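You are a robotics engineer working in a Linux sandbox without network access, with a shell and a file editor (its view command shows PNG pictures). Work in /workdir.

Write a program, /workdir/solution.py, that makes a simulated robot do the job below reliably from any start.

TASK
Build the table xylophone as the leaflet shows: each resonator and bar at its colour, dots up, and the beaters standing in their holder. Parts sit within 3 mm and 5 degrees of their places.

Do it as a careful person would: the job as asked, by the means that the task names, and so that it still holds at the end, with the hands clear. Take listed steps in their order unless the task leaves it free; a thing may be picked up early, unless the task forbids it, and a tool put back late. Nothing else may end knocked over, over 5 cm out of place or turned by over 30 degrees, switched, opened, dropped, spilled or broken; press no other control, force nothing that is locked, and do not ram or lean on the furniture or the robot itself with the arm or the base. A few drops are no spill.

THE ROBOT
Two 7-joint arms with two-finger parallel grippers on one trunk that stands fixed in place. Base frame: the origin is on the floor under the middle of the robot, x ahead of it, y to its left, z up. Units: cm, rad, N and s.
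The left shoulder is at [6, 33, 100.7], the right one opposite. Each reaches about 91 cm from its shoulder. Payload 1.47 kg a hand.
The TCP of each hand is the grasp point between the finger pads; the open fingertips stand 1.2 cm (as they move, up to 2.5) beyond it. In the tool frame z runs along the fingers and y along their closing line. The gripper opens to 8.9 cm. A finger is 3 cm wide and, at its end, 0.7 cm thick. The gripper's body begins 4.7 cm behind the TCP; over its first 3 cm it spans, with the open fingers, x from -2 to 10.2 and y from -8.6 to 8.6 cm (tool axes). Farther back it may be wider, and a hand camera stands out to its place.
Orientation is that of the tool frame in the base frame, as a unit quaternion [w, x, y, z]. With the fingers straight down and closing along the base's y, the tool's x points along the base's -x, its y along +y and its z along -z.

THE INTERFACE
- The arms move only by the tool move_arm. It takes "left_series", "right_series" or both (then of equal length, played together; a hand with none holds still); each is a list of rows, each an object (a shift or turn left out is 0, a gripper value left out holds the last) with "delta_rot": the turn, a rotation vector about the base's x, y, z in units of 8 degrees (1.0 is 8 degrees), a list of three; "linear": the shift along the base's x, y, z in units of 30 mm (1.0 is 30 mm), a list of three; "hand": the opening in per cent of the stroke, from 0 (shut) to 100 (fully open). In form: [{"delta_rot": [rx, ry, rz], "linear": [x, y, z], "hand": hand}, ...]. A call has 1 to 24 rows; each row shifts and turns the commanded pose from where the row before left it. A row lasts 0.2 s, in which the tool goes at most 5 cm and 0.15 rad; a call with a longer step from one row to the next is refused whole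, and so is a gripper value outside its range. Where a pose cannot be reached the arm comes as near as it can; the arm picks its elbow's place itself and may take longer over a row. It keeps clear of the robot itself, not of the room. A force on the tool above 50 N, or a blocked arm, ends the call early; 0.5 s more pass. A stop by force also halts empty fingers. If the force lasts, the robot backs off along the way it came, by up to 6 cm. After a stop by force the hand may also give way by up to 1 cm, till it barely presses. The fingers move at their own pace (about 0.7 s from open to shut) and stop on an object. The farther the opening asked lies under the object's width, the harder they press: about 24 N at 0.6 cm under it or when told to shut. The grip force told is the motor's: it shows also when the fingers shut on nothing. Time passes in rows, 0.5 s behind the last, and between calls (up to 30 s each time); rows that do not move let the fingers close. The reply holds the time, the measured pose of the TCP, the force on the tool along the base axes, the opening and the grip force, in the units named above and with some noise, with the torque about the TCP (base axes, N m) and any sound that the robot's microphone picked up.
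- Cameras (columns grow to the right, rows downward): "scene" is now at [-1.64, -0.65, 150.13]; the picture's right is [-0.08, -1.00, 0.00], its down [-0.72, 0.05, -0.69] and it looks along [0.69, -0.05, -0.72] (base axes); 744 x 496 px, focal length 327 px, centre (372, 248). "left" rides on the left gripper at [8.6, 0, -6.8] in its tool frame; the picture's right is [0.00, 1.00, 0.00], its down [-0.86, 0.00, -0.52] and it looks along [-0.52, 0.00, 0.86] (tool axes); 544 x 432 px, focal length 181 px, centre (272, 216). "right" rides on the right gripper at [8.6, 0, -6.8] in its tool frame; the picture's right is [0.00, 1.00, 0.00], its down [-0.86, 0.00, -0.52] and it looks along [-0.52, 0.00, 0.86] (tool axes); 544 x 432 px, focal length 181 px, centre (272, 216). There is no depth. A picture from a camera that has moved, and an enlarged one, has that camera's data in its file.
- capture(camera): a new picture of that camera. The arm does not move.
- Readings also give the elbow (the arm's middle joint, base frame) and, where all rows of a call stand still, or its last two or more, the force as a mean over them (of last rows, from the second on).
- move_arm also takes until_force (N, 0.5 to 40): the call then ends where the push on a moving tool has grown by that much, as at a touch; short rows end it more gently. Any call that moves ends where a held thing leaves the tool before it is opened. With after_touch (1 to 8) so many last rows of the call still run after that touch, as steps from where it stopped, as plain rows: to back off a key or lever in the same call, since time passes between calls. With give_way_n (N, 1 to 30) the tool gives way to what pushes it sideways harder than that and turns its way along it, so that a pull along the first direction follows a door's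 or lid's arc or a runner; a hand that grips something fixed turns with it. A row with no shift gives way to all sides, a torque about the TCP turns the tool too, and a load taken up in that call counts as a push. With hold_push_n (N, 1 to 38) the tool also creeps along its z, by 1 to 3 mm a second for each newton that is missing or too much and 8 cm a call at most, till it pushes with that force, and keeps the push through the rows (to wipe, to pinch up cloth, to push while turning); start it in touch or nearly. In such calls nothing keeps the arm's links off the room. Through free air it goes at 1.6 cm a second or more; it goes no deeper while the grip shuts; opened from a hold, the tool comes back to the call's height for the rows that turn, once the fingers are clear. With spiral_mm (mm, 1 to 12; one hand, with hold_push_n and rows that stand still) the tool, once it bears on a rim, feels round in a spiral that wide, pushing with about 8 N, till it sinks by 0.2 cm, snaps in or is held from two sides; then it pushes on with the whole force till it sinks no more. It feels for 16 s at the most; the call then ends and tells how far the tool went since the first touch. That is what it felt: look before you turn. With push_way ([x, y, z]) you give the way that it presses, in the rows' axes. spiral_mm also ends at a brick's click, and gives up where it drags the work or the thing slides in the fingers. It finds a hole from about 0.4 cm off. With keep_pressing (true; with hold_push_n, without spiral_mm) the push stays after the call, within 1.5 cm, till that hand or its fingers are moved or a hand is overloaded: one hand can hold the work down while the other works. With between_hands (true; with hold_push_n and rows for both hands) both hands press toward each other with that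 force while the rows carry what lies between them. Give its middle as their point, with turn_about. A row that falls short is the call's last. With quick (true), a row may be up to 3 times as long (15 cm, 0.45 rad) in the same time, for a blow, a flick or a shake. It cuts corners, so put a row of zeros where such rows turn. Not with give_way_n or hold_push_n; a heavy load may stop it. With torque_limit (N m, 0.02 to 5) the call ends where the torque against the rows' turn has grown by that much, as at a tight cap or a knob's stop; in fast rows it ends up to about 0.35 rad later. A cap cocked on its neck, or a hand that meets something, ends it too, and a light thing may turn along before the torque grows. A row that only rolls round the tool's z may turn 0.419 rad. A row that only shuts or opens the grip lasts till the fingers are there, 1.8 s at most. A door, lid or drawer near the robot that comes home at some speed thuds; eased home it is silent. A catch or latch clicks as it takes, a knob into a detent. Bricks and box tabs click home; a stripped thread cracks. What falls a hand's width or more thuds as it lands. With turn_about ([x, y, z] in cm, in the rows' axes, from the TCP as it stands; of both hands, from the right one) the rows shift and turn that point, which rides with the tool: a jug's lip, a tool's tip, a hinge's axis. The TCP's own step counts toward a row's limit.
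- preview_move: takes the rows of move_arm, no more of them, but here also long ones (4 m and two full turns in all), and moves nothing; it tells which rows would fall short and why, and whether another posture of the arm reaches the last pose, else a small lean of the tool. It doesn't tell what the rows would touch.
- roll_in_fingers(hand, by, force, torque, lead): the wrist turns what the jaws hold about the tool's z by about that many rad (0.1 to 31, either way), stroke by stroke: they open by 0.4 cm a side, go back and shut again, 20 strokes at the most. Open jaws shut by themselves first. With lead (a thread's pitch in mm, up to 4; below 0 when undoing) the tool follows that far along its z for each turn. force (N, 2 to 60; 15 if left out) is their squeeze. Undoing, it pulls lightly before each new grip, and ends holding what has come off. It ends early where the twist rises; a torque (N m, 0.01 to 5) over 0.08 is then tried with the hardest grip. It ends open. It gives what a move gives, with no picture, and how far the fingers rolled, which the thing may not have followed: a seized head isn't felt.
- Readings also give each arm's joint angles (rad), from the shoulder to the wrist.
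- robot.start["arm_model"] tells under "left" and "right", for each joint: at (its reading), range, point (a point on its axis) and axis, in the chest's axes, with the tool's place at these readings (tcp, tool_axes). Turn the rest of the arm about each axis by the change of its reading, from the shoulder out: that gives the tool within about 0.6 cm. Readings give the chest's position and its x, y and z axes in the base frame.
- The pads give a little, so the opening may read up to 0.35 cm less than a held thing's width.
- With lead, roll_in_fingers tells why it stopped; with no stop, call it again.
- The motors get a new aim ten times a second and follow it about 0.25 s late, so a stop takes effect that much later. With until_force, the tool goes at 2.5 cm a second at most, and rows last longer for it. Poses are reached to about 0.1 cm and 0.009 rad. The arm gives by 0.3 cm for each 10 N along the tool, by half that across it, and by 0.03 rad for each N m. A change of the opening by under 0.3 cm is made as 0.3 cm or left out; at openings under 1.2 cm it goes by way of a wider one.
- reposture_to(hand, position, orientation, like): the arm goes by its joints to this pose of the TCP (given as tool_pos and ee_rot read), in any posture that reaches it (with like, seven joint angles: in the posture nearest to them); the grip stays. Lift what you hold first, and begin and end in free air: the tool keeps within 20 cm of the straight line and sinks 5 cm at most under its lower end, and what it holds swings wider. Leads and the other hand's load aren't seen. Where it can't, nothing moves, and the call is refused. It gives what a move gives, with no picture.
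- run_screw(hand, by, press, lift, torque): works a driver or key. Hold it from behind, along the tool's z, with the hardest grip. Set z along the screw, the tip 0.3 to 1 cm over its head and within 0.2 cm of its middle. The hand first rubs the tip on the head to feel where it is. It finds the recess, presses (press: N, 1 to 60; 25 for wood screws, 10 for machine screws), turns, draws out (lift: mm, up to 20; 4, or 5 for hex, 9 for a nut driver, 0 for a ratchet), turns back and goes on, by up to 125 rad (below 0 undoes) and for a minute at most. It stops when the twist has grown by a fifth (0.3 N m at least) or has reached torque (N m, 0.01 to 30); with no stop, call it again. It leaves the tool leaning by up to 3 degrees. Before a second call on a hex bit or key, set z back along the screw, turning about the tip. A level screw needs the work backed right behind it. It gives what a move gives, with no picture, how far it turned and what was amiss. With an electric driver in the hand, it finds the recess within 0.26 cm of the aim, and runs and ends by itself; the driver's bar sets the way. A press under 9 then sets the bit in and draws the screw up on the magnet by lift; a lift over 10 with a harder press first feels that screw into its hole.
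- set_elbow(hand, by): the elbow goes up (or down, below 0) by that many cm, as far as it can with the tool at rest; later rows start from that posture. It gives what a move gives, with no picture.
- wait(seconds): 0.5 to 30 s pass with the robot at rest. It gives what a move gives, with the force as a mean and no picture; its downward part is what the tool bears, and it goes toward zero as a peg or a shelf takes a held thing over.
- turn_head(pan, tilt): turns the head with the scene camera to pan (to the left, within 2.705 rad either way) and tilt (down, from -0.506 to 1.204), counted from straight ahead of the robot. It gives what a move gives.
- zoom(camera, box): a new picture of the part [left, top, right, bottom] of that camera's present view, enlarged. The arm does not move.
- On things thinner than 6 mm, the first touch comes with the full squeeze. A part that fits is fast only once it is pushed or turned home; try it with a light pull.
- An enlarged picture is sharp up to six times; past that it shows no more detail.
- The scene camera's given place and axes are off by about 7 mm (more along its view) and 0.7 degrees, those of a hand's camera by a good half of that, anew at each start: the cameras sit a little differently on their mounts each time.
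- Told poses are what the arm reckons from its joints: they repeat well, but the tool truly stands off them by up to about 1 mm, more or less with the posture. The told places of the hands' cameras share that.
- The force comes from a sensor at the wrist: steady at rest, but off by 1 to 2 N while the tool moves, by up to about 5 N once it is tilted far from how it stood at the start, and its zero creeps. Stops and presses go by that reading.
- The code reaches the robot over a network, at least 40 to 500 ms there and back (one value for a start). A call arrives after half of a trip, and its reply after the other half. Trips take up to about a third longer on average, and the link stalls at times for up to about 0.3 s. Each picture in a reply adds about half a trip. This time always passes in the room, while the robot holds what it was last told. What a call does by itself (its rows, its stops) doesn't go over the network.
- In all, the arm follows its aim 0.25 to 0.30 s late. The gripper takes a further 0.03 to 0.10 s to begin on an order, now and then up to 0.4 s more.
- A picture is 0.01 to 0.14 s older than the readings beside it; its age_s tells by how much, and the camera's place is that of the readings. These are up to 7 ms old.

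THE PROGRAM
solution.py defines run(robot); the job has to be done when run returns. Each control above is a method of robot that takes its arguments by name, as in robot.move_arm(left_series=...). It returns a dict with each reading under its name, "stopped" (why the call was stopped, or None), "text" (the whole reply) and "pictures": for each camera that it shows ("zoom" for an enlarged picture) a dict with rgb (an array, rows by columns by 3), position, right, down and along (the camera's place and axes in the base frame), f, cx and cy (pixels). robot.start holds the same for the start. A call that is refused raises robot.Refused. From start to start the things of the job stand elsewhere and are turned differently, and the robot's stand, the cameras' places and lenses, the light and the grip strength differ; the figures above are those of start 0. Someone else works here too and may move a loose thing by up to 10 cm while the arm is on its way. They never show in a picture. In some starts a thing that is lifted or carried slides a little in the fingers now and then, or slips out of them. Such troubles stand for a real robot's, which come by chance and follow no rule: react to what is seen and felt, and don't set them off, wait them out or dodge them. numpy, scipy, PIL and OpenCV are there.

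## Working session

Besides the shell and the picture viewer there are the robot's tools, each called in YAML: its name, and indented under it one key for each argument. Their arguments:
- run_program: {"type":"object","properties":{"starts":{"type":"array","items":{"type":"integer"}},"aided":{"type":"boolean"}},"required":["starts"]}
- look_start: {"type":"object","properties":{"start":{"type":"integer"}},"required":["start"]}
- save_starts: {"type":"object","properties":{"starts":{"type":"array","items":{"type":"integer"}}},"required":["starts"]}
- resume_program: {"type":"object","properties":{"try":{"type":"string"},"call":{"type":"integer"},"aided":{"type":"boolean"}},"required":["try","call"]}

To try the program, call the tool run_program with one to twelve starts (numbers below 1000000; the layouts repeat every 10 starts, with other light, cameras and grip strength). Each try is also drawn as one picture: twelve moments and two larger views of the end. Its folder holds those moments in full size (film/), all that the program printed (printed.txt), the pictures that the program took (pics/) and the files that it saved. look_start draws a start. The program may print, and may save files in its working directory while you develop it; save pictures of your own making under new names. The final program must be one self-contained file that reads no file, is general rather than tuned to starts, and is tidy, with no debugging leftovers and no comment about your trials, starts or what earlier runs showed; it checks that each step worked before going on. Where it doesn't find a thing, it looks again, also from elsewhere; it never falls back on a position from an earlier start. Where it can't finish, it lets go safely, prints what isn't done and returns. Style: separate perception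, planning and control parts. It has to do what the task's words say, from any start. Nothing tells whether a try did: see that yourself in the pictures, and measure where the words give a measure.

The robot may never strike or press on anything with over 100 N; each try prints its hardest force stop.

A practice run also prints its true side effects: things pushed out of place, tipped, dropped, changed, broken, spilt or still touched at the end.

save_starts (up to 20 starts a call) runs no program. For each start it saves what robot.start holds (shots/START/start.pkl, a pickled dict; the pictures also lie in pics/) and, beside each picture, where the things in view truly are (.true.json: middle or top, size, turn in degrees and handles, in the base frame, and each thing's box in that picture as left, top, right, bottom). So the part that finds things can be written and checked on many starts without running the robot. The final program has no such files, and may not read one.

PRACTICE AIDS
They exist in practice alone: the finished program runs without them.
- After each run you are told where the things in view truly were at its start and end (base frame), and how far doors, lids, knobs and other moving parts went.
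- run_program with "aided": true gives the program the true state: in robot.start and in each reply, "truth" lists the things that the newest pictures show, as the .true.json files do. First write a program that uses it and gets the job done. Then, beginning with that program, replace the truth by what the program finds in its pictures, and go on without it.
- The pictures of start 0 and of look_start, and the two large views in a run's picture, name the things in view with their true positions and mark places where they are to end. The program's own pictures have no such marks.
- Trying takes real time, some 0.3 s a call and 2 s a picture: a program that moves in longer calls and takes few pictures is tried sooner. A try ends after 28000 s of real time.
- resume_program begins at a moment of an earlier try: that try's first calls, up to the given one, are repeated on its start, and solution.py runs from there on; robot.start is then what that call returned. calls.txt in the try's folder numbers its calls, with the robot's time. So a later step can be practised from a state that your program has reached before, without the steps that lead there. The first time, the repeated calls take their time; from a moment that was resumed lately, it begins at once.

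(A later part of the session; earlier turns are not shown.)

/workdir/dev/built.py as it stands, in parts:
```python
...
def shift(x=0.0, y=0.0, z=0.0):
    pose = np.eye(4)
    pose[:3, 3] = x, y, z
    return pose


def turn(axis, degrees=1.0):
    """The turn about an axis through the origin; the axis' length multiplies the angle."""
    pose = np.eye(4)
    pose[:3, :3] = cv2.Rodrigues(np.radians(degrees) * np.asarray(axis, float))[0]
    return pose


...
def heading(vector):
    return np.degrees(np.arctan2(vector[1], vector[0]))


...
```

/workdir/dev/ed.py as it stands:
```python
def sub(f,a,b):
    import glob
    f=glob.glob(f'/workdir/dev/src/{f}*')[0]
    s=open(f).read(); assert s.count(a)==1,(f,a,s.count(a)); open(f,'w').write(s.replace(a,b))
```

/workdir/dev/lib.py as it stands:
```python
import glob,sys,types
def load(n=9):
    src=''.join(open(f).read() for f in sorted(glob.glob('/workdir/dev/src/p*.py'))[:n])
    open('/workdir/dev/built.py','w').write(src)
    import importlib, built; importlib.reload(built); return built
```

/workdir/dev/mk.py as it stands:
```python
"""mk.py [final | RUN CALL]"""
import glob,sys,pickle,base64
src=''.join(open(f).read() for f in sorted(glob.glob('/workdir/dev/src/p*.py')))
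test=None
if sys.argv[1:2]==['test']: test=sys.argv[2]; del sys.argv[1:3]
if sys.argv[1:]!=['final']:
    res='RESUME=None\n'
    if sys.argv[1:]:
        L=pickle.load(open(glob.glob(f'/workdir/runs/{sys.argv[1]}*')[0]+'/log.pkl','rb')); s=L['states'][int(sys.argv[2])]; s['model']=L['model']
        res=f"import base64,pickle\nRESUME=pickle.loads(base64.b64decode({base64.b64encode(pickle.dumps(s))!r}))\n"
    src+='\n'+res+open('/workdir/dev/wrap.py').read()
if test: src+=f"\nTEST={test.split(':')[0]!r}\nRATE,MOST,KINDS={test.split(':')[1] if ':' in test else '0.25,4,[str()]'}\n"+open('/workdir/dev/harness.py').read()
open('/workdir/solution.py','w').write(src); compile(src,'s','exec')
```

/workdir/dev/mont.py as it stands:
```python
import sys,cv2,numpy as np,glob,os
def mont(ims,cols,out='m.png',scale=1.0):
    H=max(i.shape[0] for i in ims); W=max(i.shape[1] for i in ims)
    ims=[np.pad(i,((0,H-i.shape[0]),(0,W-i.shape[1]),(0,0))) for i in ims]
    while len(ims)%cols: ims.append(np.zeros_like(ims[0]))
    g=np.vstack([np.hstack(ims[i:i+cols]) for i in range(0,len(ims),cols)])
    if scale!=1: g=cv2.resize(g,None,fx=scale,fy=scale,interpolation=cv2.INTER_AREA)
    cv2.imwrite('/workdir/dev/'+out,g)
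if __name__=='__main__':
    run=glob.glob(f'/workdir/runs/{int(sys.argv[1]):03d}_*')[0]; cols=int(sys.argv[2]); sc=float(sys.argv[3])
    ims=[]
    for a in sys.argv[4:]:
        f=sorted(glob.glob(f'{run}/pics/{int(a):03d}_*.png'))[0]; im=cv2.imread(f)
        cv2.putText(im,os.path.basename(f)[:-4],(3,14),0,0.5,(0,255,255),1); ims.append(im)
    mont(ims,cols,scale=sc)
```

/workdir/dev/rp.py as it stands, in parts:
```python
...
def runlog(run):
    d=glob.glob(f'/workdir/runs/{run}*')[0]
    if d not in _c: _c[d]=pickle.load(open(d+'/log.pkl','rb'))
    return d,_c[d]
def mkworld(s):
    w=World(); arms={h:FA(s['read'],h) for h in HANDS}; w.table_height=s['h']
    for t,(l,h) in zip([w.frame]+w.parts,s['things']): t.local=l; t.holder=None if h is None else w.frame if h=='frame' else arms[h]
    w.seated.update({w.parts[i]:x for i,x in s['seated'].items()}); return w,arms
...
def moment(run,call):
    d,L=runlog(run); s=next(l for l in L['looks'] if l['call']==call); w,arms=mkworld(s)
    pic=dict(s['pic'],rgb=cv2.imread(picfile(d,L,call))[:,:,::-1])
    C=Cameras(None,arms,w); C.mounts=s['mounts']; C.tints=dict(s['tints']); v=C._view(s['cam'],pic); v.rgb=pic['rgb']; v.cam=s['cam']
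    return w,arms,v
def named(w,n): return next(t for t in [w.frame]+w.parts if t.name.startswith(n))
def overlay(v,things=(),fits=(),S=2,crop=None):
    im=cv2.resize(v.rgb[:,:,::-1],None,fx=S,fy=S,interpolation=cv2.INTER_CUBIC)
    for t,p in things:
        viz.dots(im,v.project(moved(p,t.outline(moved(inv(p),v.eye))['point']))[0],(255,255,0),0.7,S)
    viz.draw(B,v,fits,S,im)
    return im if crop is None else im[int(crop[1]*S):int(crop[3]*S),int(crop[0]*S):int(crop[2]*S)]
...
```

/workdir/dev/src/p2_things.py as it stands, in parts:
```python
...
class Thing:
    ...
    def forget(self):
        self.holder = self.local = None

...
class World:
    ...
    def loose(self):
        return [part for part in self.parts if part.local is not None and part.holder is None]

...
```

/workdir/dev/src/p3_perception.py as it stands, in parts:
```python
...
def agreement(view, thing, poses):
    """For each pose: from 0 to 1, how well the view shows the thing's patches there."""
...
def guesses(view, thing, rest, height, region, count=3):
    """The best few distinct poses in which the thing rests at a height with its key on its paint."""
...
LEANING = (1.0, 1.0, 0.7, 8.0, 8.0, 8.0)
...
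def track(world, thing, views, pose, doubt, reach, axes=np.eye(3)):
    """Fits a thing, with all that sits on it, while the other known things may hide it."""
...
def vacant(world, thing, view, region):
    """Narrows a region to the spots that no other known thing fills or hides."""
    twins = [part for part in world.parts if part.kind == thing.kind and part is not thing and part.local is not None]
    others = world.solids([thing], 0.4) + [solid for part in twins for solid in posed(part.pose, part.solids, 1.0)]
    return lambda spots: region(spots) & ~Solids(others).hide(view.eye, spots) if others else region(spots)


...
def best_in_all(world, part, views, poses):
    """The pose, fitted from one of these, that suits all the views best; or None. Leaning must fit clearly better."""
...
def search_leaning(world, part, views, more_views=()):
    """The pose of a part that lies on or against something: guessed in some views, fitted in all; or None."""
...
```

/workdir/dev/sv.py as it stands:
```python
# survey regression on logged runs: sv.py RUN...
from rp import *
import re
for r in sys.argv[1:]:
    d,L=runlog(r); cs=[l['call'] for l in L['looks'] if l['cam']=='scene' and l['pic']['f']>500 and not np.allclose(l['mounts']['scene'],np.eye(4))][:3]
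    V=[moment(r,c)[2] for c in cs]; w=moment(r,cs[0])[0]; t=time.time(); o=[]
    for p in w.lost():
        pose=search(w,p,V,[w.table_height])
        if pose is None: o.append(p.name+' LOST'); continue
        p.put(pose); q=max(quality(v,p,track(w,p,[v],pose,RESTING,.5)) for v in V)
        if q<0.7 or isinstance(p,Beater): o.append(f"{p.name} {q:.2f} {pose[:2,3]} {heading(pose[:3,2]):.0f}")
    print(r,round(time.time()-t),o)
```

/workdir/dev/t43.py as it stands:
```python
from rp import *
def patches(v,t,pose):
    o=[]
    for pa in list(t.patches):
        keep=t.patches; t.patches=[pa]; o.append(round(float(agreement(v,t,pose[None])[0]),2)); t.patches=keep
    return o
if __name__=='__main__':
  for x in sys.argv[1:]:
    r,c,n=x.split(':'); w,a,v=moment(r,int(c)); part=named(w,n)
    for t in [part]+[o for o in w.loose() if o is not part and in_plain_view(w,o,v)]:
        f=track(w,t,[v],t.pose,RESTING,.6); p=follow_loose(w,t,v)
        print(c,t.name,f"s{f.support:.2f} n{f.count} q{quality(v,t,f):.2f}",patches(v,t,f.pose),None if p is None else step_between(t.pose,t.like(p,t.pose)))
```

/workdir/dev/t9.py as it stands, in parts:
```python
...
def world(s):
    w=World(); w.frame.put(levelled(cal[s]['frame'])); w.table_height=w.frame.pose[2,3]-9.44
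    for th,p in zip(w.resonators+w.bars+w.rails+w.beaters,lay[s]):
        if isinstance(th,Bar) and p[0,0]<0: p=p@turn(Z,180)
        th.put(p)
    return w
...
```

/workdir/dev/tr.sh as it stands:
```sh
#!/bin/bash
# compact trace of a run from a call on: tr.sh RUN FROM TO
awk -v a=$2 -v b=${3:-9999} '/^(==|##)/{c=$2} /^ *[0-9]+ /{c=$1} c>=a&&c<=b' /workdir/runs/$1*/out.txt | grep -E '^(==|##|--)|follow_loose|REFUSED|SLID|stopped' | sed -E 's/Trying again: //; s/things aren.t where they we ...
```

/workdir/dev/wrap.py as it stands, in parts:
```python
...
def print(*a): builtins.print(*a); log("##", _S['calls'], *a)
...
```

```bash
cd /workdir/dev; export OMP_NUM_THREADS=1; cat > t49.py <<'E'
from rp import *
from t43 import patches
r,cs,n=sys.argv[1].split(':'); cs=list(map(int,cs.split(',')))
views=[moment(r,c)[2] for c in cs]; world=moment(r,cs[-1])[0]
for x in sys.argv[2:]: named(world,x).forget()
part=named(world,n); part.forget()
tilts = [turn(axis, angle) for axis in (X, Y) for angle in (0, 15, 35, 60, 90, 120, 150, 175)][1:]
poses = [pose for view, tilt, height in product(views, tilts, world.table_height + np.arange(0.5, 18, 1.2))
         for _, pose in guesses(view, part, tilt, height, vacant(world, part, view, within_reach), 1)]
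A=np.array([agreement(view, part, np.array(poses)) for view in views]); scores=A.sum(0)
for i in np.argsort(-scores)[:10]:
    f=track(world,part,views,poses[i],LEANING,1.2)
    print(A[:,i],poses[i][:3,3],poses[i][:3,2],'->',f.pose[:3,3],f.pose[:3,2],f"s{f.support:.2f} n{f.count}",[round(agreement(v,part,f.pose[None])[0],2) for v in views])
E
python3 t49.py 023_start33:383,384,385:yellow\ r orange\ r > o1.txt & python3 t49.py 023_start33:383,384,385:orange\ r yellow\ r > o2.txt; wait; cat o1.txt o2.txt
```

```text
[1.03 0.58 1.03] [ 75.58 -28.82  75.86] [ 0.85 -0.15 -0.5 ] -> [ 77.03 -28.87  76.52] [ 0.96 -0.06 -0.28] s0.17 n32 [np.float64(0.25), np.float64(0.58), np.float64(0.25)]
[1.03 0.58 1.03] [ 73.44 -28.81  77.06] [ 0.84 -0.22 -0.5 ] -> [ 74.97 -28.63  77.73] [ 0.9  -0.23 -0.37] s0.11 n20 [np.float64(0.24), np.float64(0.58), np.float64(0.24)]
[1.03 0.58 1.03] [ 72.78 -28.02  78.26] [ 0.85 -0.15 -0.5 ] -> [ 74.19 -27.98  79.03] [ 0.96 -0.05 -0.27] s0.18 n35 [np.float64(0.24), np.float64(0.58), np.float64(0.24)]
[1.03 0.58 1.03] [ 71.58 -27.62  79.46] [ 0.85 -0.15 -0.5 ] -> [ 72.73 -27.39  80.18] [ 0.95 -0.09 -0.29] s0.07 n11 [np.float64(0.25), np.float64(0.58), np.float64(0.25)]
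[1.03 0.58 1.03] [ 66.78 -25.62  84.26] [ 0.85 -0.15 -0.5 ] -> [ 67.71 -25.3   84.86] [ 0.94 -0.07 -0.34] s0.08 n13 [np.float64(0.24), np.float64(0.58), np.float64(0.24)]
[1.03 0.58 1.03] [ 67.98 -26.02  83.06] [ 0.85 -0.15 -0.5 ] -> [ 68.86 -25.7   83.74] [ 0.93 -0.08 -0.35] s0.05 n9 [np.float64(0.24), np.float64(0.58), np.float64(0.24)]
[1.03 0.58 1.03] [ 69.18 -26.42  81.86] [ 0.85 -0.15 -0.5 ] -> [ 69.95 -26.37  82.42] [ 0.91 -0.12 -0.39] s0.05 n8 [np.float64(0.25), np.float64(0.58), np.float64(0.25)]
[1.03 0.58 1.03] [ 70.38 -26.82  80.66] [ 0.85 -0.15 -0.5 ] -> [ 71.35 -26.86  81.36] [ 0.95 -0.07 -0.32] s0.05 n9 [np.float64(0.25), np.float64(0.58), np.float64(0.25)]
[1.03 0.58 1.03] [ 65.18 -25.22  85.46] [ 0.85 -0.15 -0.5 ] -> [ 66.2  -24.9   85.97] [ 0.93 -0.11 -0.36] s0.07 n12 [np.float64(0.25), np.float64(0.58), np.float64(0.25)]
[1.03 0.58 1.03] [ 72.38 -28.02  78.26] [ 0.85 -0.15 -0.5 ] -> [ 73.63 -27.62  79.02] [ 0.96 -0.05 -0.29] s0.06 n11 [np.float64(0.24), np.float64(0.58), np.float64(0.25)]
[1.03 1.03 0.58] [85.36 30.29 78.26] [ 0.77  0.39 -0.5 ] -> [85.62 30.67 78.49] [ 0.79  0.34 -0.51] s0.06 n8 [np.float64(0.75), np.float64(0.76), np.float64(0.58)]
[1.03 1.03 0.58] [88.66 31.57 75.86] [ 0.74  0.45 -0.5 ] -> [88.75 31.85 75.97] [ 0.76  0.42 -0.5 ] s0.06 n8 [np.float64(0.88), np.float64(0.86), np.float64(0.58)]
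[1.03 1.03 0.58] [87.06 31.17 77.06] [ 0.74  0.45 -0.5 ] -> [86.64 31.11 76.88] [ 0.79  0.56 -0.26] s0.06 n9 [np.float64(0.25), np.float64(0.26), np.float64(0.58)]
[1.03 0.58 1.03] [ 68.01 -28.42  89.06] [ 0.86 -0.14 -0.5 ] -> [ 68.48 -28.62  89.39] [ 0.91 -0.15 -0.38] s0.07 n12 [np.float64(0.23), np.float64(0.58), np.float64(0.23)]
[1.03 0.58 1.03] [ 70.81 -29.62  86.66] [ 0.86 -0.14 -0.5 ] -> [ 71.12 -30.14  87.04] [ 0.92 -0.19 -0.35] s0.04 n6 [np.float64(0.23), np.float64(0.58), np.float64(0.23)]
[1.03 1.03 0.58] [73.76 26.29 87.86] [ 0.77  0.39 -0.5 ] -> [73.99 24.5  87.53] [ 0.9   0.18 -0.41] s0.16 n30 [np.float64(1.03), np.float64(1.03), np.float64(0.58)]
[1.03 0.58 1.03] [ 68.01 -28.42  89.06] [ 0.86 -0.14 -0.5 ] -> [ 68.48 -28.62  89.39] [ 0.91 -0.15 -0.38] s0.07 n12 [np.float64(0.23), np.float64(0.58), np.float64(0.23)]
[1.03 1.03 0.58] [70.96 25.09 90.26] [ 0.77  0.39 -0.5 ] -> [71.16 23.52 89.92] [ 0.93  0.15 -0.34] s0.18 n34 [np.float64(0.25), np.float64(0.25), np.float64(0.58)]
[1.03 1.03 0.58] [69.76 24.69 91.46] [ 0.77  0.39 -0.5 ] -> [69.59 23.59 91.17] [ 0.87  0.25 -0.42] s0.08 n13 [np.float64(1.03), np.float64(1.03), np.float64(0.58)]
[1.03 0.58 1.03] [ 80.41 -33.62  78.26] [ 0.86 -0.14 -0.5 ] -> [ 80.98 -34.2   78.78] [ 0.93 -0.17 -0.32] s0.08 n13 [np.float64(0.25), np.float64(0.58), np.float64(0.25)]
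```

```bash
cd /workdir/dev; export OMP_NUM_THREADS=1; PYTHONPATH=. python3 - <<'E'
from ed import sub
sub('p3','''    poses = [pose for view, tilt, height in product(views, tilts, world.table_height + np.arange(0.5, 18, 1.2))
             for _, pose in guesses(view, part, tilt, height, vacant(world, part, view, within_reach), 1)]
    if not poses:
        return None
    views = [*views, *more_views]
    scores = sum(agreement(view, part, np.array(poses)) for view in views)
    return best_in_all(world, part, views, [poses[index] for index in np.argsort(-scores)[:8]])
''','''    heights, all_views, best = world.table_height + np.arange(0.5, 18, 1.2), [*views, *more_views], []
    for tilt in tilts:
        poses = [pose for view, height in product(views, heights)
                 for _, pose in guesses(view, part, tilt, height, vacant(world, part, view, within_reach), 1)]
        if poses:
            scores = sum(agreement(view, part, np.array(poses)) for view in all_views)
            best += [poses[index] for index in np.argsort(-scores)[:2]]
    return best_in_all(world, part, all_views, best)
''')
sub('p4','''    spot = shift(*point[:2], world.table_height + 26)''','''    spot = shift(min(point[0], 85), point[1], world.table_height + 26)''')
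E
cat > t49.py <<'E'
from rp import *
r,cs,n=sys.argv[1].split(':'); cs=list(map(int,cs.split(',')))
views=[moment(r,c)[2] for c in cs]; world=moment(r,cs[-1])[0]
for x in sys.argv[2:]: named(world,x).forget()
part=named(world,n); part.forget(); t=time.time(); p=search_leaning(world,part,views)
print(n,None if p is None else (p[:3,3],p[:3,2]),round(time.time()-t))
E
python3 t49.py 023_start33:383,384,385:yellow\ r orange\ r > o1.txt & python3 t49.py 023_start33:383,384,385:orange\ r yellow\ r > o2.txt; wait; cat o1.txt o2.txt; python3 t49.py 024_start32:282,284:teal\ r; grep -n "leaning\|LEAN" ../runs/02[45]*/out.txt | cut -c1-160
```

```text
yellow r (array([74.21, -4.21, 90.25]), array([ 0., -0.,  1.])) 37
orange r (array([98.95,  9.92, 74.66]), array([ 0.75, -0.44,  0.5 ])) 53
../runs/024_start32/out.txt:368:-- 284 exam teal resonator [ 53.64 -18.36  75.92] z[-0.96  0.27  0.08] -> [ 52.62 -17.98  77.58] z[-0.85  0.22  0.47] LEAN 1sTraceback (most recent call last):
  File "/workdir/dev/t49.py", line 3, in <module>
    views=[moment(r,c)[2] for c in cs]; world=moment(r,cs[-1])[0]
           ~~~~~~^^^^^
  File "/workdir/dev/rp.py", line 23, in moment
    d,L=runlog(run); s=next(l for l in L['looks'] if l['call']==call); w,arms=mkworld(s)
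                       ~~~~^^^^^^^^^^^^^^^^^^^^^^^^^^^^^^^^^^^^^^^^^^
StopIteration
```

```bash
cd /workdir/dev; export OMP_NUM_THREADS=1; python3 sv.py 021_start30 021_start32 021_start34 021_start37 021_start39 | cut -c1-220 & python3 t26.py 1 12 2>&1 | tail -4 | cut -c1-200; wait; python3 mk.py
```

```text
10 blue resonator [55.72 44.54] yaw 103 gap 7.8: [ l c1.6 az103 p18 > az-41 p66 seat 1s] 
13 orange resonator [54.01 33.34] yaw -40 gap 0.0: [ l c1.8 az-121 p0 > az-47 p0 lie 1s] [ r c1.2 az40 p29 > az45 p58 seat 0s] 
18 blue resonator [57.51 46.58] yaw 159 gap 6.2: [ l c1.9 az159 p18 > az-39 p66 seat 0s] 
16 purple resonator [ 64.11 -45.54] yaw -50 gap 1.6: [ r c1.1 az-50 p25 > az41 p58 seat 0s] 
021_start30 12 ['beater 1 0.90 [68.62 21.44] 82', 'beater 2 0.88 [ 69.73 -18.97] -85']
021_start32 8 ['beater 1 0.86 [65.22 19.72] 92', 'beater 2 0.82 [ 65.78 -19.99] -88']
021_start34 8 ['beater 1 0.89 [66.35 19.2 ] 106', 'beater 2 0.74 [ 68.09 -20.72] -84']
021_start37 8 ['beater 1 0.91 [66.96 19.45] 80', 'beater 2 0.86 [ 66.11 -20.73] -94']
021_start39 7 ['beater 1 0.97 [66.2  19.05] 93', 'beater 2 0.80 [ 65.69 -20.92] -90']
```

run_program:
  starts: [40,41,42,43,44,45,46,47,48,49]

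```text
start 40: the program ran to its end; ended at 892 s after 543 calls; force stops 0; side effects: none; picture: runs/026_start40/film.png
truly, at the start (base frame, cm): xylophone frame middle [81.9, 0.4, 79.4], turned -91.0 degrees; pin rail middle [53.0, -5.2, 76.0], turned -92.0 degrees; pin rail middle [60.4, 3.5, 76.0], turned -87.0 degrees; red resonator middle [58.8, -32.7, 78.1], turned 87.0 degrees; red dot bar middle [77.4, 26.3, 74.7], turned -92.0 degrees; orange resonator middle [55.8, 32.3, 77.6], turned 85.0 degrees; orange dot bar middle [73.3, -38.4, 74.7], turned -93.0 degrees; yellow resonator middle [56.7, -43.7, 77.2], turned 75.0 degrees; yellow dot bar middle [73.2, 39.3, 74.7], turned -90.0 degrees; green resonator middle [69.9, 52.3, 77.1], turned 105.0 degrees; green dot bar middle [73.6, -25.8, 74.7], turned -95.0 degrees; teal resonator middle [60.0, -24.1, 76.7], turned 120.0 degrees; teal dot bar middle [76.2, -46.1, 74.7], turned -104.0 degrees; blue resonator middle [60.6, 40.2, 76.4], turned 91.0 degrees; blue dot bar middle [72.4, 34.0, 74.7], turned -94.0 degrees; purple resonator middle [53.6, -32.7, 76.2], turned 93.0 degrees
truly, at the end (base frame, cm): xylophone frame middle [81.9, 0.4, 79.4], turned -91.0 degrees; pin rail middle [86.7, 2.2, 85.4], turned -94.0 degrees; pin rail middle [77.2, 2.3, 85.4], turned -88.0 degrees; red resonator middle [82.2, 16.8, 80.7], turned 115.0 degrees; red dot bar middle [82.2, 17.1, 86.2], turned -91.0 degrees; orange resonator middle [82.1, 12.7, 81.2], turned 88.0 degrees; orange dot bar middle [82.2, 12.7, 86.2], turned -91.0 degrees; yellow dot bar middle [82.1, 8.4, 86.2], turned -91.0 degrees; green resonator middle [82.0, 4.3, 81.7], turned 57.0 degrees; green dot bar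 middle [82.1, 4.4, 86.2], turned -91.0 degrees; teal resonator middle [81.9, 0.1, 82.1], turned 143.0 degrees; teal dot bar middle [81.9, 0.2, 86.2], turned -91.0 degrees; blue resonator middle [81.9, -4.2, 82.4], turned 61.0 degrees; blue dot bar middle [81.8, -3.9, 86.2], turned -91.0 degrees; purple dot bar middle [81.8, -8.1, 86.2], turned -91.0 degrees; pink resonator middle [81.7, -12.6, 82.8], turned 92.0 degrees
Trying again: the left arm didn't get through: stopped in row 11 (left hand): the held thing left the tool; the commanded pose is now the measured one.
The xylophone is built.

start 41: the program ran to its end; ended at 1017 s after 620 calls; force stops 0; side effects: none; picture: runs/026_start41/film.png
truly, at the start (base frame, cm): xylophone frame middle [82.3, 0.8, 79.4], turned -92.0 degrees; pin rail middle [54.9, 1.2, 76.0], turned -88.0 degrees; pin rail middle [59.8, -0.3, 76.0], turned -93.0 degrees; red resonator middle [59.0, -32.1, 78.1], turned 69.0 degrees; red dot bar middle [74.0, 26.6, 74.7], turned -91.0 degrees; orange resonator middle [55.2, 31.7, 77.6], turned 94.0 degrees; orange dot bar middle [74.2, -38.2, 74.7], turned -98.0 degrees; yellow resonator middle [53.7, -44.4, 77.2], turned 98.0 degrees; yellow dot bar middle [75.9, 38.4, 74.7], turned -96.0 degrees; green resonator middle [58.3, 46.2, 77.1], turned 126.0 degrees; green dot bar middle [79.3, -25.8, 74.7], turned -94.0 degrees; teal resonator middle [65.1, -26.9, 76.7], turned 73.0 degrees; teal dot bar middle [76.3, -49.0, 74.7], turned -63.0 degrees; blue resonator middle [62.1, 33.8, 76.4], turned 55.0 degrees; blue dot bar middle [76.1, 32.0, 74.7], turned -90.0 degrees; purple resonator middle [57.0, -38.6, 76.2], turned 109.0 degrees
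truly, at the end (base frame, cm): xylophone frame middle [82.3, 0.8, 79.4], turned -92.0 degrees; pin rail middle [87.0, 2.5, 85.4], turned -96.0 degrees; pin rail middle [77.6, 2.9, 85.4], turned -90.0 degrees; red resonator middle [82.9, 17.3, 80.7], turned 86.0 degrees; red dot bar middle [83.0, 17.4, 86.2], turned -93.0 degrees; orange resonator middle [82.8, 13.1, 81.2], turned 92.0 degrees; orange dot bar middle [82.8, 13.2, 86.2], turned -92.0 degrees; yellow resonator middle [82.6, 8.9, 81.6], turned 140.0 degrees; yellow dot bar middle [82.6, 9.1, 86.2], turned -92.0 degrees; green resonator middle [82.4, 4.8, 81.7], turned 102.0 degrees; green dot bar middle [82.4, 4.9, 86.2], turned -92.0 degrees; teal resonator middle [82.2, 0.6, 82.1], turned 99.0 degrees; teal dot bar middle [82.2, 0.7, 86.2], turned -92.0 degrees; blue resonator middle [82.0, -3.6, 82.4], turned 29.0 degrees; blue dot bar middle [82.0, -3.5, 86.2], turned -92.0 degrees; purple dot bar middle [81.8, -7.7, 86.2], turned -92.0 degrees
Trying again: the left arm didn't get through: stopped in row 3 (left hand): the held thing left the tool; the commanded pose is now the measured one.
Trying again: the purple resonator isn't in the fingers as it was.
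Trying again: the right arm didn't get through: stopped in row 11 (right hand): the held thing left the tool; the commanded pose is now the measured one.
Trying again: the right arm didn't get through: stopped in row 5 (right hand): the held thing left the tool; the commanded pose is now the measured one.
The xylophone is built.

start 42: the program ran to its end; ended at 980 s after 568 calls; force stops 0; side effects: none; picture: runs/026_start42/film.png
truly, at the start (base frame, cm): xylophone frame middle [77.9, 1.1, 79.4], turned -93.0 degrees; pin rail middle [51.8, -0.8, 76.0], turned -91.0 degrees; pin rail middle [60.6, 1.9, 76.0], turned -92.0 degrees; red resonator middle [57.0, -31.4, 78.1], turned 95.0 degrees; red dot bar middle [73.2, 26.9, 74.7], turned -91.0 degrees; orange resonator middle [54.2, 32.3, 77.6], turned 88.0 degrees; orange dot bar middle [74.2, -39.2, 74.7], turned -92.0 degrees; yellow resonator middle [55.2, -46.2, 77.2], turned 82.0 degrees; yellow dot bar middle [76.0, 38.5, 74.7], turned -86.0 degrees; green resonator middle [54.3, 46.0, 77.1], turned 54.0 degrees; green dot bar middle [75.8, -26.2, 74.7], turned -89.0 degrees; teal resonator middle [57.4, -19.9, 76.7], turned 94.0 degrees; teal dot bar middle [78.0, -49.0, 74.7], turned -121.0 degrees; blue resonator middle [60.9, 37.4, 76.4], turned 93.0 degrees; blue dot bar middle [76.7, 32.5, 74.7], turned -87.0 degrees; purple resonator middle [59.0, -38.6, 76.2], turned 76.0 degrees
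truly, at the end (base frame, cm): xylophone frame middle [77.9, 1.1, 79.4], turned -93.0 degrees; pin rail middle [82.7, 2.7, 85.4], turned -96.0 degrees; pin rail middle [73.2, 3.3, 85.4], turned -90.0 degrees; red resonator middle [78.8, 17.5, 80.7], turned 121.0 degrees; red dot bar middle [78.8, 17.8, 86.2], turned -93.0 degrees; orange resonator middle [78.6, 13.4, 81.2], turned 77.0 degrees; orange dot bar middle [78.6, 13.5, 86.2], turned -93.0 degrees; yellow resonator middle [78.4, 9.2, 81.6], turned 120.0 degrees; yellow dot bar middle [78.3, 9.4, 86.2], turned -93.0 degrees; green resonator middle [78.1, 5.0, 81.7], turned 21.0 degrees; green dot bar middle [78.0, 5.2, 86.2], turned -93.0 degrees; teal resonator middle [77.8, 0.9, 82.1], turned 109.0 degrees; teal dot bar middle [77.8, 1.0, 86.2], turned -93.0 degrees; blue resonator middle [77.7, -3.4, 82.4], turned 53.0 degrees; blue dot bar middle [77.5, -3.2, 86.2], turned -93.0 degrees; purple dot bar middle [77.3, -7.4, 86.2], turned -93.0 degrees
Trying again: the fingers met something beside the beater 1.
Trying again: the fingers met something beside the beater 1.
Trying again: the fingers met something beside the beater 1.
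The xylophone is built.

start 43: the program ran to its end; ended at 974 s after 584 calls; force stops 0; side effects: none; picture: runs/026_start43/film.png
truly, at the start (base frame, cm): xylophone frame middle [78.9, -0.9, 79.4], turned -85.0 degrees; pin rail middle [56.2, 0.0, 76.0], turned -89.0 degrees; pin rail middle [60.4, -0.1, 76.0], turned -88.0 degrees; red resonator middle [57.8, -32.7, 78.1], turned 76.0 degrees; red dot bar middle [73.1, 26.6, 74.7], turned -94.0 degrees; orange resonator middle [67.0, 33.3, 77.6], turned 94.0 degrees; orange dot bar middle [77.5, -38.9, 74.7], turned -91.0 degrees; yellow resonator middle [60.1, -48.3, 77.2], turned 114.0 degrees; yellow dot bar middle [72.7, 38.3, 74.7], turned -90.0 degrees; green resonator middle [53.2, 36.8, 77.1], turned 102.0 degrees; green dot bar middle [75.0, -26.4, 74.7], turned -86.0 degrees; teal resonator middle [61.2, -26.3, 76.7], turned 101.0 degrees; teal dot bar middle [75.9, -45.0, 74.7], turned -96.0 degrees; blue resonator middle [57.7, 42.7, 76.4], turned 73.0 degrees; blue dot bar middle [83.5, 33.0, 74.7], turned -89.0 degrees; purple resonator middle [61.8, -39.7, 76.2], turned 61.0 degrees
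truly, at the end (base frame, cm): xylophone frame middle [78.9, -0.9, 79.4], turned -85.0 degrees; pin rail middle [74.0, 0.6, 85.4], turned -82.0 degrees; pin rail middle [83.5, 1.4, 85.4], turned -88.0 degrees; red resonator middle [77.6, 15.6, 80.7], turned 91.0 degrees; red dot bar middle [77.5, 15.7, 86.2], turned -84.0 degrees; orange resonator middle [77.9, 11.4, 81.2], turned 72.0 degrees; orange dot bar middle [77.8, 11.5, 86.2], turned -85.0 degrees; yellow resonator middle [78.2, 7.2, 81.6], turned 170.0 degrees; yellow dot bar middle [78.2, 7.4, 86.2], turned -85.0 degrees; green resonator middle [78.6, 3.0, 81.7], turned 73.0 degrees; green dot bar middle [78.5, 3.2, 86.2], turned -85.0 degrees; teal resonator middle [78.9, -1.1, 82.1], turned 123.0 degrees; teal dot bar middle [78.9, -1.0, 86.2], turned -85.0 degrees; blue resonator middle [79.3, -5.2, 82.4], turned 36.0 degrees; blue dot bar middle [79.2, -5.2, 86.2], turned -85.0 degrees; purple resonator middle [79.6, -9.5, 82.6], turned 92.0 degrees
Trying again: the left arm didn't get through: stopped in row 3 (left hand): the held thing left the tool; the commanded pose is now the measured one.
Trying again: the left arm didn't get through: stopped in row 3 (left hand): the held thing left the tool; the commanded pose is now the measured one.
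The xylophone is built.

start 44: the program ran to its end; ended at 869 s after 523 calls; force stops 0; side effects: none; picture: runs/026_start44/film.png
truly, at the start (base frame, cm): xylophone frame middle [83.5, 0.1, 79.4], turned -91.0 degrees; pin rail middle [54.2, -10.5, 76.0], turned -89.0 degrees; pin rail middle [60.0, 0.9, 76.0], turned -87.0 degrees; red resonator middle [57.8, -32.8, 78.1], turned 89.0 degrees; red dot bar middle [75.1, 25.9, 74.7], turned -92.0 degrees; orange resonator middle [52.7, 26.6, 77.6], turned 96.0 degrees; orange dot bar middle [73.1, -39.0, 74.7], turned -87.0 degrees; yellow resonator middle [53.3, -45.1, 77.2], turned 85.0 degrees; yellow dot bar middle [79.2, 39.0, 74.7], turned -90.0 degrees; green resonator middle [53.0, 40.9, 77.1], turned 95.0 degrees; green dot bar middle [73.2, -26.6, 74.7], turned -93.0 degrees; teal resonator middle [59.6, -22.0, 76.7], turned 102.0 degrees; teal dot bar middle [70.7, -47.4, 74.7], turned -75.0 degrees; blue resonator middle [60.4, 33.9, 76.4], turned 74.0 degrees; blue dot bar middle [73.1, 31.4, 74.7], turned -92.0 degrees; purple resonator middle [58.7, -42.3, 76.2], turned 83.0 degrees
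truly, at the end (base frame, cm): xylophone frame middle [83.5, 0.1, 79.4], turned -91.0 degrees; pin rail middle [88.3, 1.9, 85.4], turned -94.0 degrees; pin rail middle [78.7, 2.1, 85.4], turned -88.0 degrees; red resonator middle [83.8, 16.8, 80.7], turned 109.0 degrees; red dot bar middle [83.8, 16.8, 86.2], turned -91.0 degrees; orange resonator middle [83.7, 12.4, 81.2], turned 88.0 degrees; orange dot bar middle [83.8, 12.6, 86.2], turned -92.0 degrees; yellow resonator middle [83.6, 8.3, 81.6], turned 134.0 degrees; yellow dot bar middle [83.6, 8.4, 86.2], turned -91.0 degrees; green resonator middle [83.5, 4.0, 81.7], turned 71.0 degrees; green dot bar middle [83.6, 4.2, 86.2], turned -91.0 degrees; teal resonator middle [83.4, 0.0, 82.1], turned 104.0 degrees; teal dot bar middle [83.4, 0.0, 86.2], turned -91.0 degrees; blue resonator middle [83.3, -4.3, 82.4], turned 52.0 degrees; blue dot bar middle [83.3, -4.2, 86.2], turned -91.0 degrees; purple dot bar middle [83.2, -8.4, 86.2], turned -91.0 degrees
The xylophone is built.

start 45: the program ran to its end; ended at 767 s after 403 calls; force stops 0; side effects: none; picture: runs/026_start45/film.png
truly, at the start (base frame, cm): xylophone frame middle [77.4, -0.8, 79.4], turned -90.0 degrees; pin rail middle [55.1, -0.6, 76.0], turned -87.0 degrees; pin rail middle [61.6, 0.5, 76.0], turned -90.0 degrees; red resonator middle [53.3, -28.4, 78.1], turned 100.0 degrees; red dot bar middle [78.0, 26.3, 74.7], turned -94.0 degrees; orange resonator middle [62.2, 31.6, 77.6], turned 84.0 degrees; orange dot bar middle [77.4, -37.1, 74.7], turned -91.0 degrees; yellow resonator middle [58.5, -48.9, 77.2], turned 89.0 degrees; yellow dot bar middle [82.0, 38.3, 74.7], turned -97.0 degrees; green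 resonator middle [57.0, 49.1, 77.1], turned 63.0 degrees; green dot bar middle [74.4, -25.9, 74.7], turned -88.0 degrees; teal resonator middle [63.0, -32.6, 76.7], turned 114.0 degrees; teal dot bar middle [73.4, -47.0, 74.7], turned -102.0 degrees; blue resonator middle [53.0, 29.6, 76.4], turned 85.0 degrees; blue dot bar middle [77.4, 32.0, 74.7], turned -90.0 degrees; purple resonator middle [56.0, -38.2, 76.2], turned 90.0 degrees
truly, at the end (base frame, cm): xylophone frame middle [77.4, -0.8, 79.4], turned -90.0 degrees; pin rail middle [82.1, 1.1, 85.4], turned -93.0 degrees; pin rail middle [72.6, 1.1, 85.4], turned -87.0 degrees; red dot bar middle [77.3, 15.8, 86.2], turned -90.0 degrees; orange resonator middle [77.3, 11.5, 81.2], turned 58.0 degrees; orange dot bar middle [77.6, -36.0, 74.7], turned -91.0 degrees; yellow dot bar middle [77.3, 7.5, 86.2], turned -90.0 degrees; green resonator middle [77.4, 3.1, 81.7], turned 20.0 degrees; green dot bar middle [77.4, 3.2, 86.2], turned -90.0 degrees; teal resonator middle [77.4, -1.2, 82.1], turned 145.0 degrees; teal dot bar middle [73.4, -47.0, 74.7], turned -102.0 degrees; blue resonator middle [77.4, -5.2, 82.4], turned 77.0 degrees; blue dot bar middle [77.4, 32.0, 74.7], turned -90.0 degrees; purple resonator middle [77.4, -9.4, 82.6], turned 133.0 degrees; purple dot bar middle [70.2, 47.9, 74.7], turned -92.0 degrees; pink resonator middle [77.5, -13.7, 82.8], turned 76.0 degrees
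Trying again: the right arm didn't get through: stopped in row 4 (right hand): the held thing left the tool; the commanded pose is now the measured one.
Stopped: no way was found for the orange bar.
Not in place: orange bar, teal bar, blue bar, purple bar, pink bar, beater 1, beater 2

start 46: the program ran to its end; ended at 1508 s after 784 calls; force stops 0; side effects: none; picture: runs/026_start46/film.png
truly, at the start (base frame, cm): xylophone frame middle [78.8, -0.6, 79.4], turned -88.0 degrees; pin rail middle [56.4, 2.7, 76.0], turned -89.0 degrees; pin rail middle [61.3, -0.2, 76.0], turned -91.0 degrees; red resonator middle [56.9, -31.1, 78.1], turned 91.0 degrees; red dot bar middle [75.8, 27.0, 74.7], turned -88.0 degrees; orange resonator middle [60.2, 31.4, 77.6], turned 93.0 degrees; orange dot bar middle [76.6, -38.7, 74.7], turned -90.0 degrees; yellow resonator middle [71.1, -53.0, 77.2], turned 75.0 degrees; yellow dot bar middle [75.8, 38.1, 74.7], turned -82.0 degrees; green resonator middle [58.8, 44.5, 77.1], turned 100.0 degrees; green dot bar middle [78.0, -26.4, 74.7], turned -93.0 degrees; teal resonator middle [56.2, -20.4, 76.7], turned 108.0 degrees; teal dot bar middle [77.8, -44.7, 74.7], turned -84.0 degrees; blue resonator middle [61.3, 39.1, 76.4], turned 85.0 degrees; blue dot bar middle [75.0, 32.1, 74.7], turned -90.0 degrees; purple resonator middle [65.1, -45.1, 76.2], turned 78.0 degrees
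truly, at the end (base frame, cm): xylophone frame middle [78.8, -0.6, 79.4], turned -88.0 degrees; pin rail middle [83.5, 1.4, 85.4], turned -91.0 degrees; pin rail middle [73.9, 1.1, 85.4], turned -85.0 degrees; red resonator middle [78.4, 15.9, 80.7], turned 127.0 degrees; red dot bar middle [78.3, 16.1, 86.2], turned -88.0 degrees; orange resonator middle [78.3, 11.8, 81.2], turned 143.0 degrees; orange dot bar middle [78.4, 11.9, 86.2], turned -88.0 degrees; yellow dot bar middle [78.5, 7.7, 86.2], turned -88.0 degrees; green resonator middle [78.6, 3.4, 81.7], turned 63.0 degrees; green dot bar middle [78.5, 3.5, 86.2], turned -88.0 degrees; teal resonator middle [78.8, -0.8, 82.1], turned 129.0 degrees; teal dot bar middle [78.7, -0.7, 86.2], turned -88.0 degrees; blue resonator middle [78.9, -5.1, 82.4], turned 48.0 degrees; blue dot bar middle [78.8, -4.9, 86.2], turned -88.0 degrees; purple resonator middle [79.0, -9.2, 82.6], turned 120.0 degrees; purple dot bar middle [78.9, -9.1, 86.2], turned -88.0 degrees
Trying again: the left arm didn't get through: stopped in row 4 (left hand): the held thing left the tool; the commanded pose is now the measured one.
Trying again: things aren't where they were.
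Trying again: things aren't where they were.
Trying again: things aren't where they were.
The xylophone is built.

start 47: the program ran to its end; ended at 934 s after 517 calls; force stops 0; side effects: none; picture: runs/026_start47/film.png
truly, at the start (base frame, cm): xylophone frame middle [78.7, 0.9, 79.4], turned -90.0 degrees; pin rail middle [52.2, -3.1, 76.0], turned -89.0 degrees; pin rail middle [58.3, -0.3, 76.0], turned -94.0 degrees; red resonator middle [58.2, -32.8, 78.1], turned 84.0 degrees; red dot bar middle [74.6, 26.2, 74.7], turned -92.0 degrees; orange resonator middle [55.6, 33.0, 77.6], turned 81.0 degrees; orange dot bar middle [77.3, -38.6, 74.7], turned -96.0 degrees; yellow resonator middle [54.7, -44.7, 77.2], turned 96.0 degrees; yellow dot bar middle [71.6, 38.3, 74.7], turned -99.0 degrees; green resonator middle [57.0, 45.4, 77.1], turned 65.0 degrees; green dot bar middle [73.2, -25.8, 74.7], turned -87.0 degrees; teal resonator middle [60.6, -25.0, 76.7], turned 83.0 degrees; teal dot bar middle [74.3, -49.0, 74.7], turned -82.0 degrees; blue resonator middle [58.1, 39.0, 76.4], turned 115.0 degrees; blue dot bar middle [75.0, 32.1, 74.7], turned -90.0 degrees; purple resonator middle [64.1, -39.4, 76.2], turned 87.0 degrees
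truly, at the end (base frame, cm): xylophone frame middle [78.7, 0.9, 79.4], turned -90.0 degrees; pin rail middle [83.5, 2.8, 85.4], turned -93.0 degrees; pin rail middle [74.0, 2.8, 85.4], turned -87.0 degrees; red resonator middle [78.8, 17.6, 80.7], turned 106.0 degrees; red dot bar middle [78.8, 17.5, 86.2], turned -91.0 degrees; orange resonator middle [78.8, 13.3, 81.2], turned 64.0 degrees; orange dot bar middle [78.8, 13.4, 86.2], turned -90.0 degrees; yellow resonator middle [78.8, 9.2, 81.6], turned 146.0 degrees; yellow dot bar middle [78.8, 9.2, 86.2], turned -90.0 degrees; green resonator middle [78.7, 4.9, 81.7], turned 23.0 degrees; green dot bar middle [78.7, 5.0, 86.2], turned -90.0 degrees; teal dot bar middle [78.7, 0.8, 86.2], turned -90.0 degrees; blue dot bar middle [78.6, -3.4, 86.2], turned -90.0 degrees; purple resonator middle [78.7, -7.8, 82.6], turned 104.0 degrees; purple dot bar middle [78.6, -7.6, 86.2], turned -90.0 degrees; pink resonator middle [78.6, -11.9, 82.8], turned 120.0 degrees
Trying again: the right arm didn't get through: stopped in row 3 (right hand): the held thing left the tool; the commanded pose is now the measured one.
The xylophone is built.

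start 48: the program ran to its end; ended at 939 s after 543 calls; force stops 0; side effects: none; picture: runs/026_start48/film.png
truly, at the start (base frame, cm): xylophone frame middle [78.0, -1.1, 79.4], turned -89.0 degrees; pin rail middle [54.9, 1.4, 76.0], turned -92.0 degrees; pin rail middle [60.0, -0.5, 76.0], turned -91.0 degrees; red resonator middle [56.2, -31.4, 78.1], turned 79.0 degrees; red dot bar middle [73.1, 27.0, 74.7], turned -92.0 degrees; orange resonator middle [61.4, 33.0, 77.6], turned 81.0 degrees; orange dot bar middle [72.9, -37.9, 74.7], turned -96.0 degrees; yellow resonator middle [66.5, -44.3, 77.2], turned 70.0 degrees; yellow dot bar middle [75.1, 38.3, 74.7], turned -89.0 degrees; green resonator middle [55.0, 45.6, 77.1], turned 92.0 degrees; green dot bar middle [70.7, -26.6, 74.7], turned -88.0 degrees; teal resonator middle [53.4, -23.9, 76.7], turned 82.0 degrees; teal dot bar middle [82.1, -48.4, 74.7], turned -92.0 degrees; blue resonator middle [53.4, 34.7, 76.4], turned 102.0 degrees; blue dot bar middle [75.0, 32.1, 74.7], turned -90.0 degrees; purple resonator middle [57.5, -43.2, 76.2], turned 113.0 degrees
truly, at the end (base frame, cm): xylophone frame middle [78.0, -1.1, 79.4], turned -89.0 degrees; pin rail middle [82.7, 0.9, 85.4], turned -92.0 degrees; pin rail middle [73.2, 0.7, 85.4], turned -86.0 degrees; red resonator middle [77.6, 15.6, 80.7], turned 107.0 degrees; red dot bar middle [77.7, 15.5, 86.2], turned -88.0 degrees; orange resonator middle [77.7, 11.2, 81.2], turned 54.0 degrees; orange dot bar middle [77.7, 11.3, 86.2], turned -88.0 degrees; yellow resonator middle [77.8, 7.2, 81.6], turned 112.0 degrees; yellow dot bar middle [77.8, 7.2, 86.2], turned -89.0 degrees; green resonator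 middle [77.9, 2.8, 81.7], turned 42.0 degrees; green dot bar middle [78.0, 3.0, 86.2], turned -89.0 degrees; teal dot bar middle [78.0, -1.2, 86.2], turned -89.0 degrees; blue dot bar middle [78.2, -5.4, 86.2], turned -89.0 degrees; purple resonator middle [78.1, -9.7, 82.6], turned 151.0 degrees; purple dot bar middle [78.1, -9.6, 86.2], turned -89.0 degrees; pink resonator middle [78.2, -13.9, 82.8], turned 57.0 degrees
Trying again: the beater 2 isn't in the fingers as it was.
The xylophone is built.

start 49: the program ran to its end; ended at 895 s after 533 calls; force stops 0; side effects: none; picture: runs/026_start49/film.png
truly, at the start (base frame, cm): xylophone frame middle [82.7, 0.5, 79.4], turned -80.0 degrees; pin rail middle [53.9, 0.5, 76.0], turned -83.0 degrees; pin rail middle [60.4, -3.9, 76.0], turned -91.0 degrees; red resonator middle [56.9, -31.4, 78.1], turned 105.0 degrees; red dot bar middle [75.0, 25.9, 74.7], turned -90.0 degrees; orange resonator middle [56.5, 33.0, 77.6], turned 82.0 degrees; orange dot bar middle [74.2, -38.6, 74.7], turned -85.0 degrees; yellow resonator middle [54.2, -44.8, 77.2], turned 79.0 degrees; yellow dot bar middle [76.0, 38.2, 74.7], turned -93.0 degrees; green resonator middle [63.0, 31.0, 77.1], turned 91.0 degrees; green dot bar middle [73.7, -26.1, 74.7], turned -84.0 degrees; teal resonator middle [54.5, -22.7, 76.7], turned 70.0 degrees; teal dot bar middle [73.6, -48.2, 74.7], turned -82.0 degrees; blue resonator middle [53.3, 39.3, 76.4], turned 93.0 degrees; blue dot bar middle [75.9, 32.0, 74.7], turned -86.0 degrees; purple resonator middle [53.5, -37.8, 76.2], turned 115.0 degrees
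truly, at the end (base frame, cm): xylophone frame middle [82.7, 0.5, 79.4], turned -80.0 degrees; pin rail middle [87.1, 3.1, 85.4], turned -83.0 degrees; pin rail middle [77.7, 1.5, 85.4], turned -77.0 degrees; red resonator middle [79.8, 16.8, 80.7], turned 124.0 degrees; red dot bar middle [79.8, 16.9, 86.2], turned -80.0 degrees; orange dot bar middle [80.6, 12.7, 86.2], turned -80.0 degrees; yellow dot bar middle [81.3, 8.6, 86.2], turned -80.0 degrees; green resonator middle [82.0, 4.4, 81.7], turned 68.0 degrees; green dot bar middle [82.0, 4.5, 86.2], turned -80.0 degrees; teal resonator middle [82.8, 0.3, 82.1], turned 70.0 degrees; teal dot bar middle [82.7, 0.3, 86.2], turned -80.0 degrees; blue resonator middle [83.5, -4.0, 82.4], turned 62.0 degrees; blue dot bar middle [83.3, -3.8, 86.2], turned -80.0 degrees; purple resonator middle [84.2, -8.0, 82.6], turned 116.0 degrees; purple dot bar middle [84.2, -7.9, 86.2], turned -80.0 degrees; pink resonator middle [84.9, -12.2, 82.8], turned 65.0 degrees
The xylophone is built.
```

```bash
cd /workdir/dev; python3 sm.py 026 | cut -c1-420; ./tr.sh 026_start45 290 | grep -v " fl " | tail -12
```

```text
--- 026_start40
239:bt1<S | 260:bt2>S | 317:greenB> slid[-0.04 0.02 0.22 -0.01 -0.54 0.23] | 338:orangeB>S x1 | 419:purpleB< SLIP@430 z92.5 | 484:bt1> REF | 511:bt2> slid[-0.01 -0.22 0.03 0.24 0.13 -0. ] 542 The xylophone is built.
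--- 026_start41
48:orangeR< REF SLIP@59 z84.81 | 182:purpleR> x1 slidNone 205 the purple resonator isn't in the fingers as it w | 231:pinkR> SLIP@242 z92.08 | 321:bt1<S | 341:bt2>S | 449:tealB> SLIP@460 z92.52 | 560:bt1> slid[ 0. 0.27 -0.05 -0.29 -0.5 0. ] | 585:bt2> slid[-0.01 0.31 -0. -0.09 0.15 0. ] 619 The xylophone is built.
--- 026_start42
34:redR< x4 | 107:yellowR> x1 | 279:bt1>S 290 the fingers met something beside the beater 1. | 297:bt1>S 306 the fingers met something beside the beater 1. | 313:bt1>S 322 the fingers met something beside the beater 1. | 329:bt2<S | 429:tealB> REF | 537:bt2> 567 The xylophone is built.
--- 026_start43
133:blueR< x1 | 260:bt1<S | 280:bt2>S | 300:redB< SLIP@311 z79.05 | 411:tealB> slid[ 0.03 -0.04 -0.34 0.01 0.45 0.03] | 453:purpleB< SLIP@463 z79.08 | 553:bt2> 584 The xylophone is built.
--- 026_start44
238:bt1<S | 259:bt2>S | 340:orangeB>S x1 | 421:purpleB< x1 | 492:bt2> 523 The xylophone is built.
--- 026_start45
70:yellowR> slid[-0.16 -0.18 0.01 -0.01 -0.01 -0. ] | 244:bt1>S | 263:bt2<S | 306:orangeB> SLIP@318 z91.83 | 376:bt2<S 403 Stopped: no way was found for the orange bar.
--- 026_start46
45:orangeR< SLIP@56 z94.63 | 93:orangeR<S 98 things aren't where they were. | 134:orangeR<S 139 things aren't where they were. | 176:orangeR<S 181 things aren't where they were. | 199:orangeR<S x1 | 216:orangeR< x10 slid[-0.32 0.03 -0.1 0. 0. 0. ] | 402:pinkR> x1 | 449:rail2> x7 | 530:bt1<S | 550:bt2>S | 689:purpleB< slid[ 0.03 0.08 -0.29 -0. 2.89 -0.18] | 728:bt1> slid[-0.01 -0.21 -0.06 -0.02 -0.39 -0. ] | 754:bt2> 
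--- 026_start47
239:bt1>S | 259:bt2<S | 297:orangeB> SLIP@308 z79.16 | 315:orangeB> slid[ 0.07 0.02 -0.45 -0.02 5.27 -0.22] | 461:bt1> slid[-0.02 0.2 -0.02 -0.08 -0.35 -0. ] | 487:bt2< 517 The xylophone is built.
--- 026_start48
151:purpleR> slid[ 0.27 0. 0.02 0. -0. 0. ] | 237:bt1>S | 256:bt2<S | 296:orangeB> slid[ 0.07 0.08 -0.27 0. 1.87 -0.1 ] | 401:purpleB< slid[ 0.08 0.03 -0.32 0.03 4.16 0.19] | 420:pinkB> x1 | 447:bt1> slid[ 0.02 -0.26 0.16 0.17 -0.02 0. ] | 475:bt2< slidNone 506 the beater 2 isn't in the fingers as it was. | 513:bt2< 543 The xylophone is built.
--- 026_start49
173:pinkR> x3 | 255:bt1>S | 274:bt2<S | 464:bt1> slid[-0. -0.28 0. -0.15 0.11 0. ] | 489:bt2> x1 slid[-0. -0.23 -0. 0.13 0.21 -0. ] 533 The xylophone is built.
== 306 orange bar right c0.9/0.0 pick [ 76.2 -37.1 77.0] az-1.4 p55.9 o4.0 place [76.0 11.4 88.4] az0.4 p56.2
 318 t610 move r n22 [ 76.1 -37.2 91.8] az-1.6 p55.9 w2.1 F[-2.7, -2.1, -0.3] STOP left the
## 318 the right arm didn't get through: STOP left the
-- 332 exam orange bar [ 77.4 -36.0 75.4] z[ 0. -0. 1.] -> [ 77.6 -36.1 75.4] z[ 0. -0. 1.] 1s
== 332 yellow bar left c0.4/0.0 pick [80.8 38.3 77.1 ] az-6.9 p56.0 o4.5 place [76.1 7.3 88.6] az0.5 p56.0
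== 353 green bar right c0.7/0.1 pick [ 71.7 -26.0 77.1 ] az2.0 p55.9 o4.5 place [74.5 3.0 88.5] az0.5 p56.2
== 376 beater 2 left c0.7/0.0 STAGE pick [ 56.9 -29.5 77.0] az-59.1 p42.0 o3.2 place [ 57.3 -23.2 77.1] az-80.0 p42.0
 386 t742 move l n11 [ 56.9 -29.5 76.8] az-58.8 p42.1 w3.2 F[0.2, -1.6, 0.8] G STOP force
 393 t753 move l n13 [ 57.3 -23.2 76.9] az-80.1 p42.2 w0.8 F[0.1, -1.4, 0.6] G STOP force
## 403 Stopped: no way was found for the orange bar.
## 403 Not in place: orange bar, teal bar, blue bar, purple bar, pink bar, beater 1, beater 2
```

```bash
cd /workdir/dev; export OMP_NUM_THREADS=1; python3 - <<'E'
from rp import *
r='026_start45'; d,L=runlog(r); w,a=mkworld(L['end'])
for t in w.loose(): print(t.name,t.pose[:3,3],round(heading(t.pose[:3,0])))
cs=[l['call'] for l in L['looks'] if l['cam']=='scene' and l['pic']['f']>500][-3:]
mont([overlay(moment(r,c)[2],S=0.8) for c in (cs[2],)]+[overlay(moment(r,332)[2],S=0.9)],2)
E
```

```text
orange bar [ 77.64 -36.21  75.46] -1
teal bar [ 73.44 -47.25  75.36] -12
blue bar [77.38 31.81 75.42] -1
purple bar [70.23 47.94 75.4 ] -2
pink bar [ 75.06 -32.21  75.44] 0
beater 1 [55.74 23.02 75.06] 66
beater 2 [ 56.13 -15.86  75.12] -76
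```

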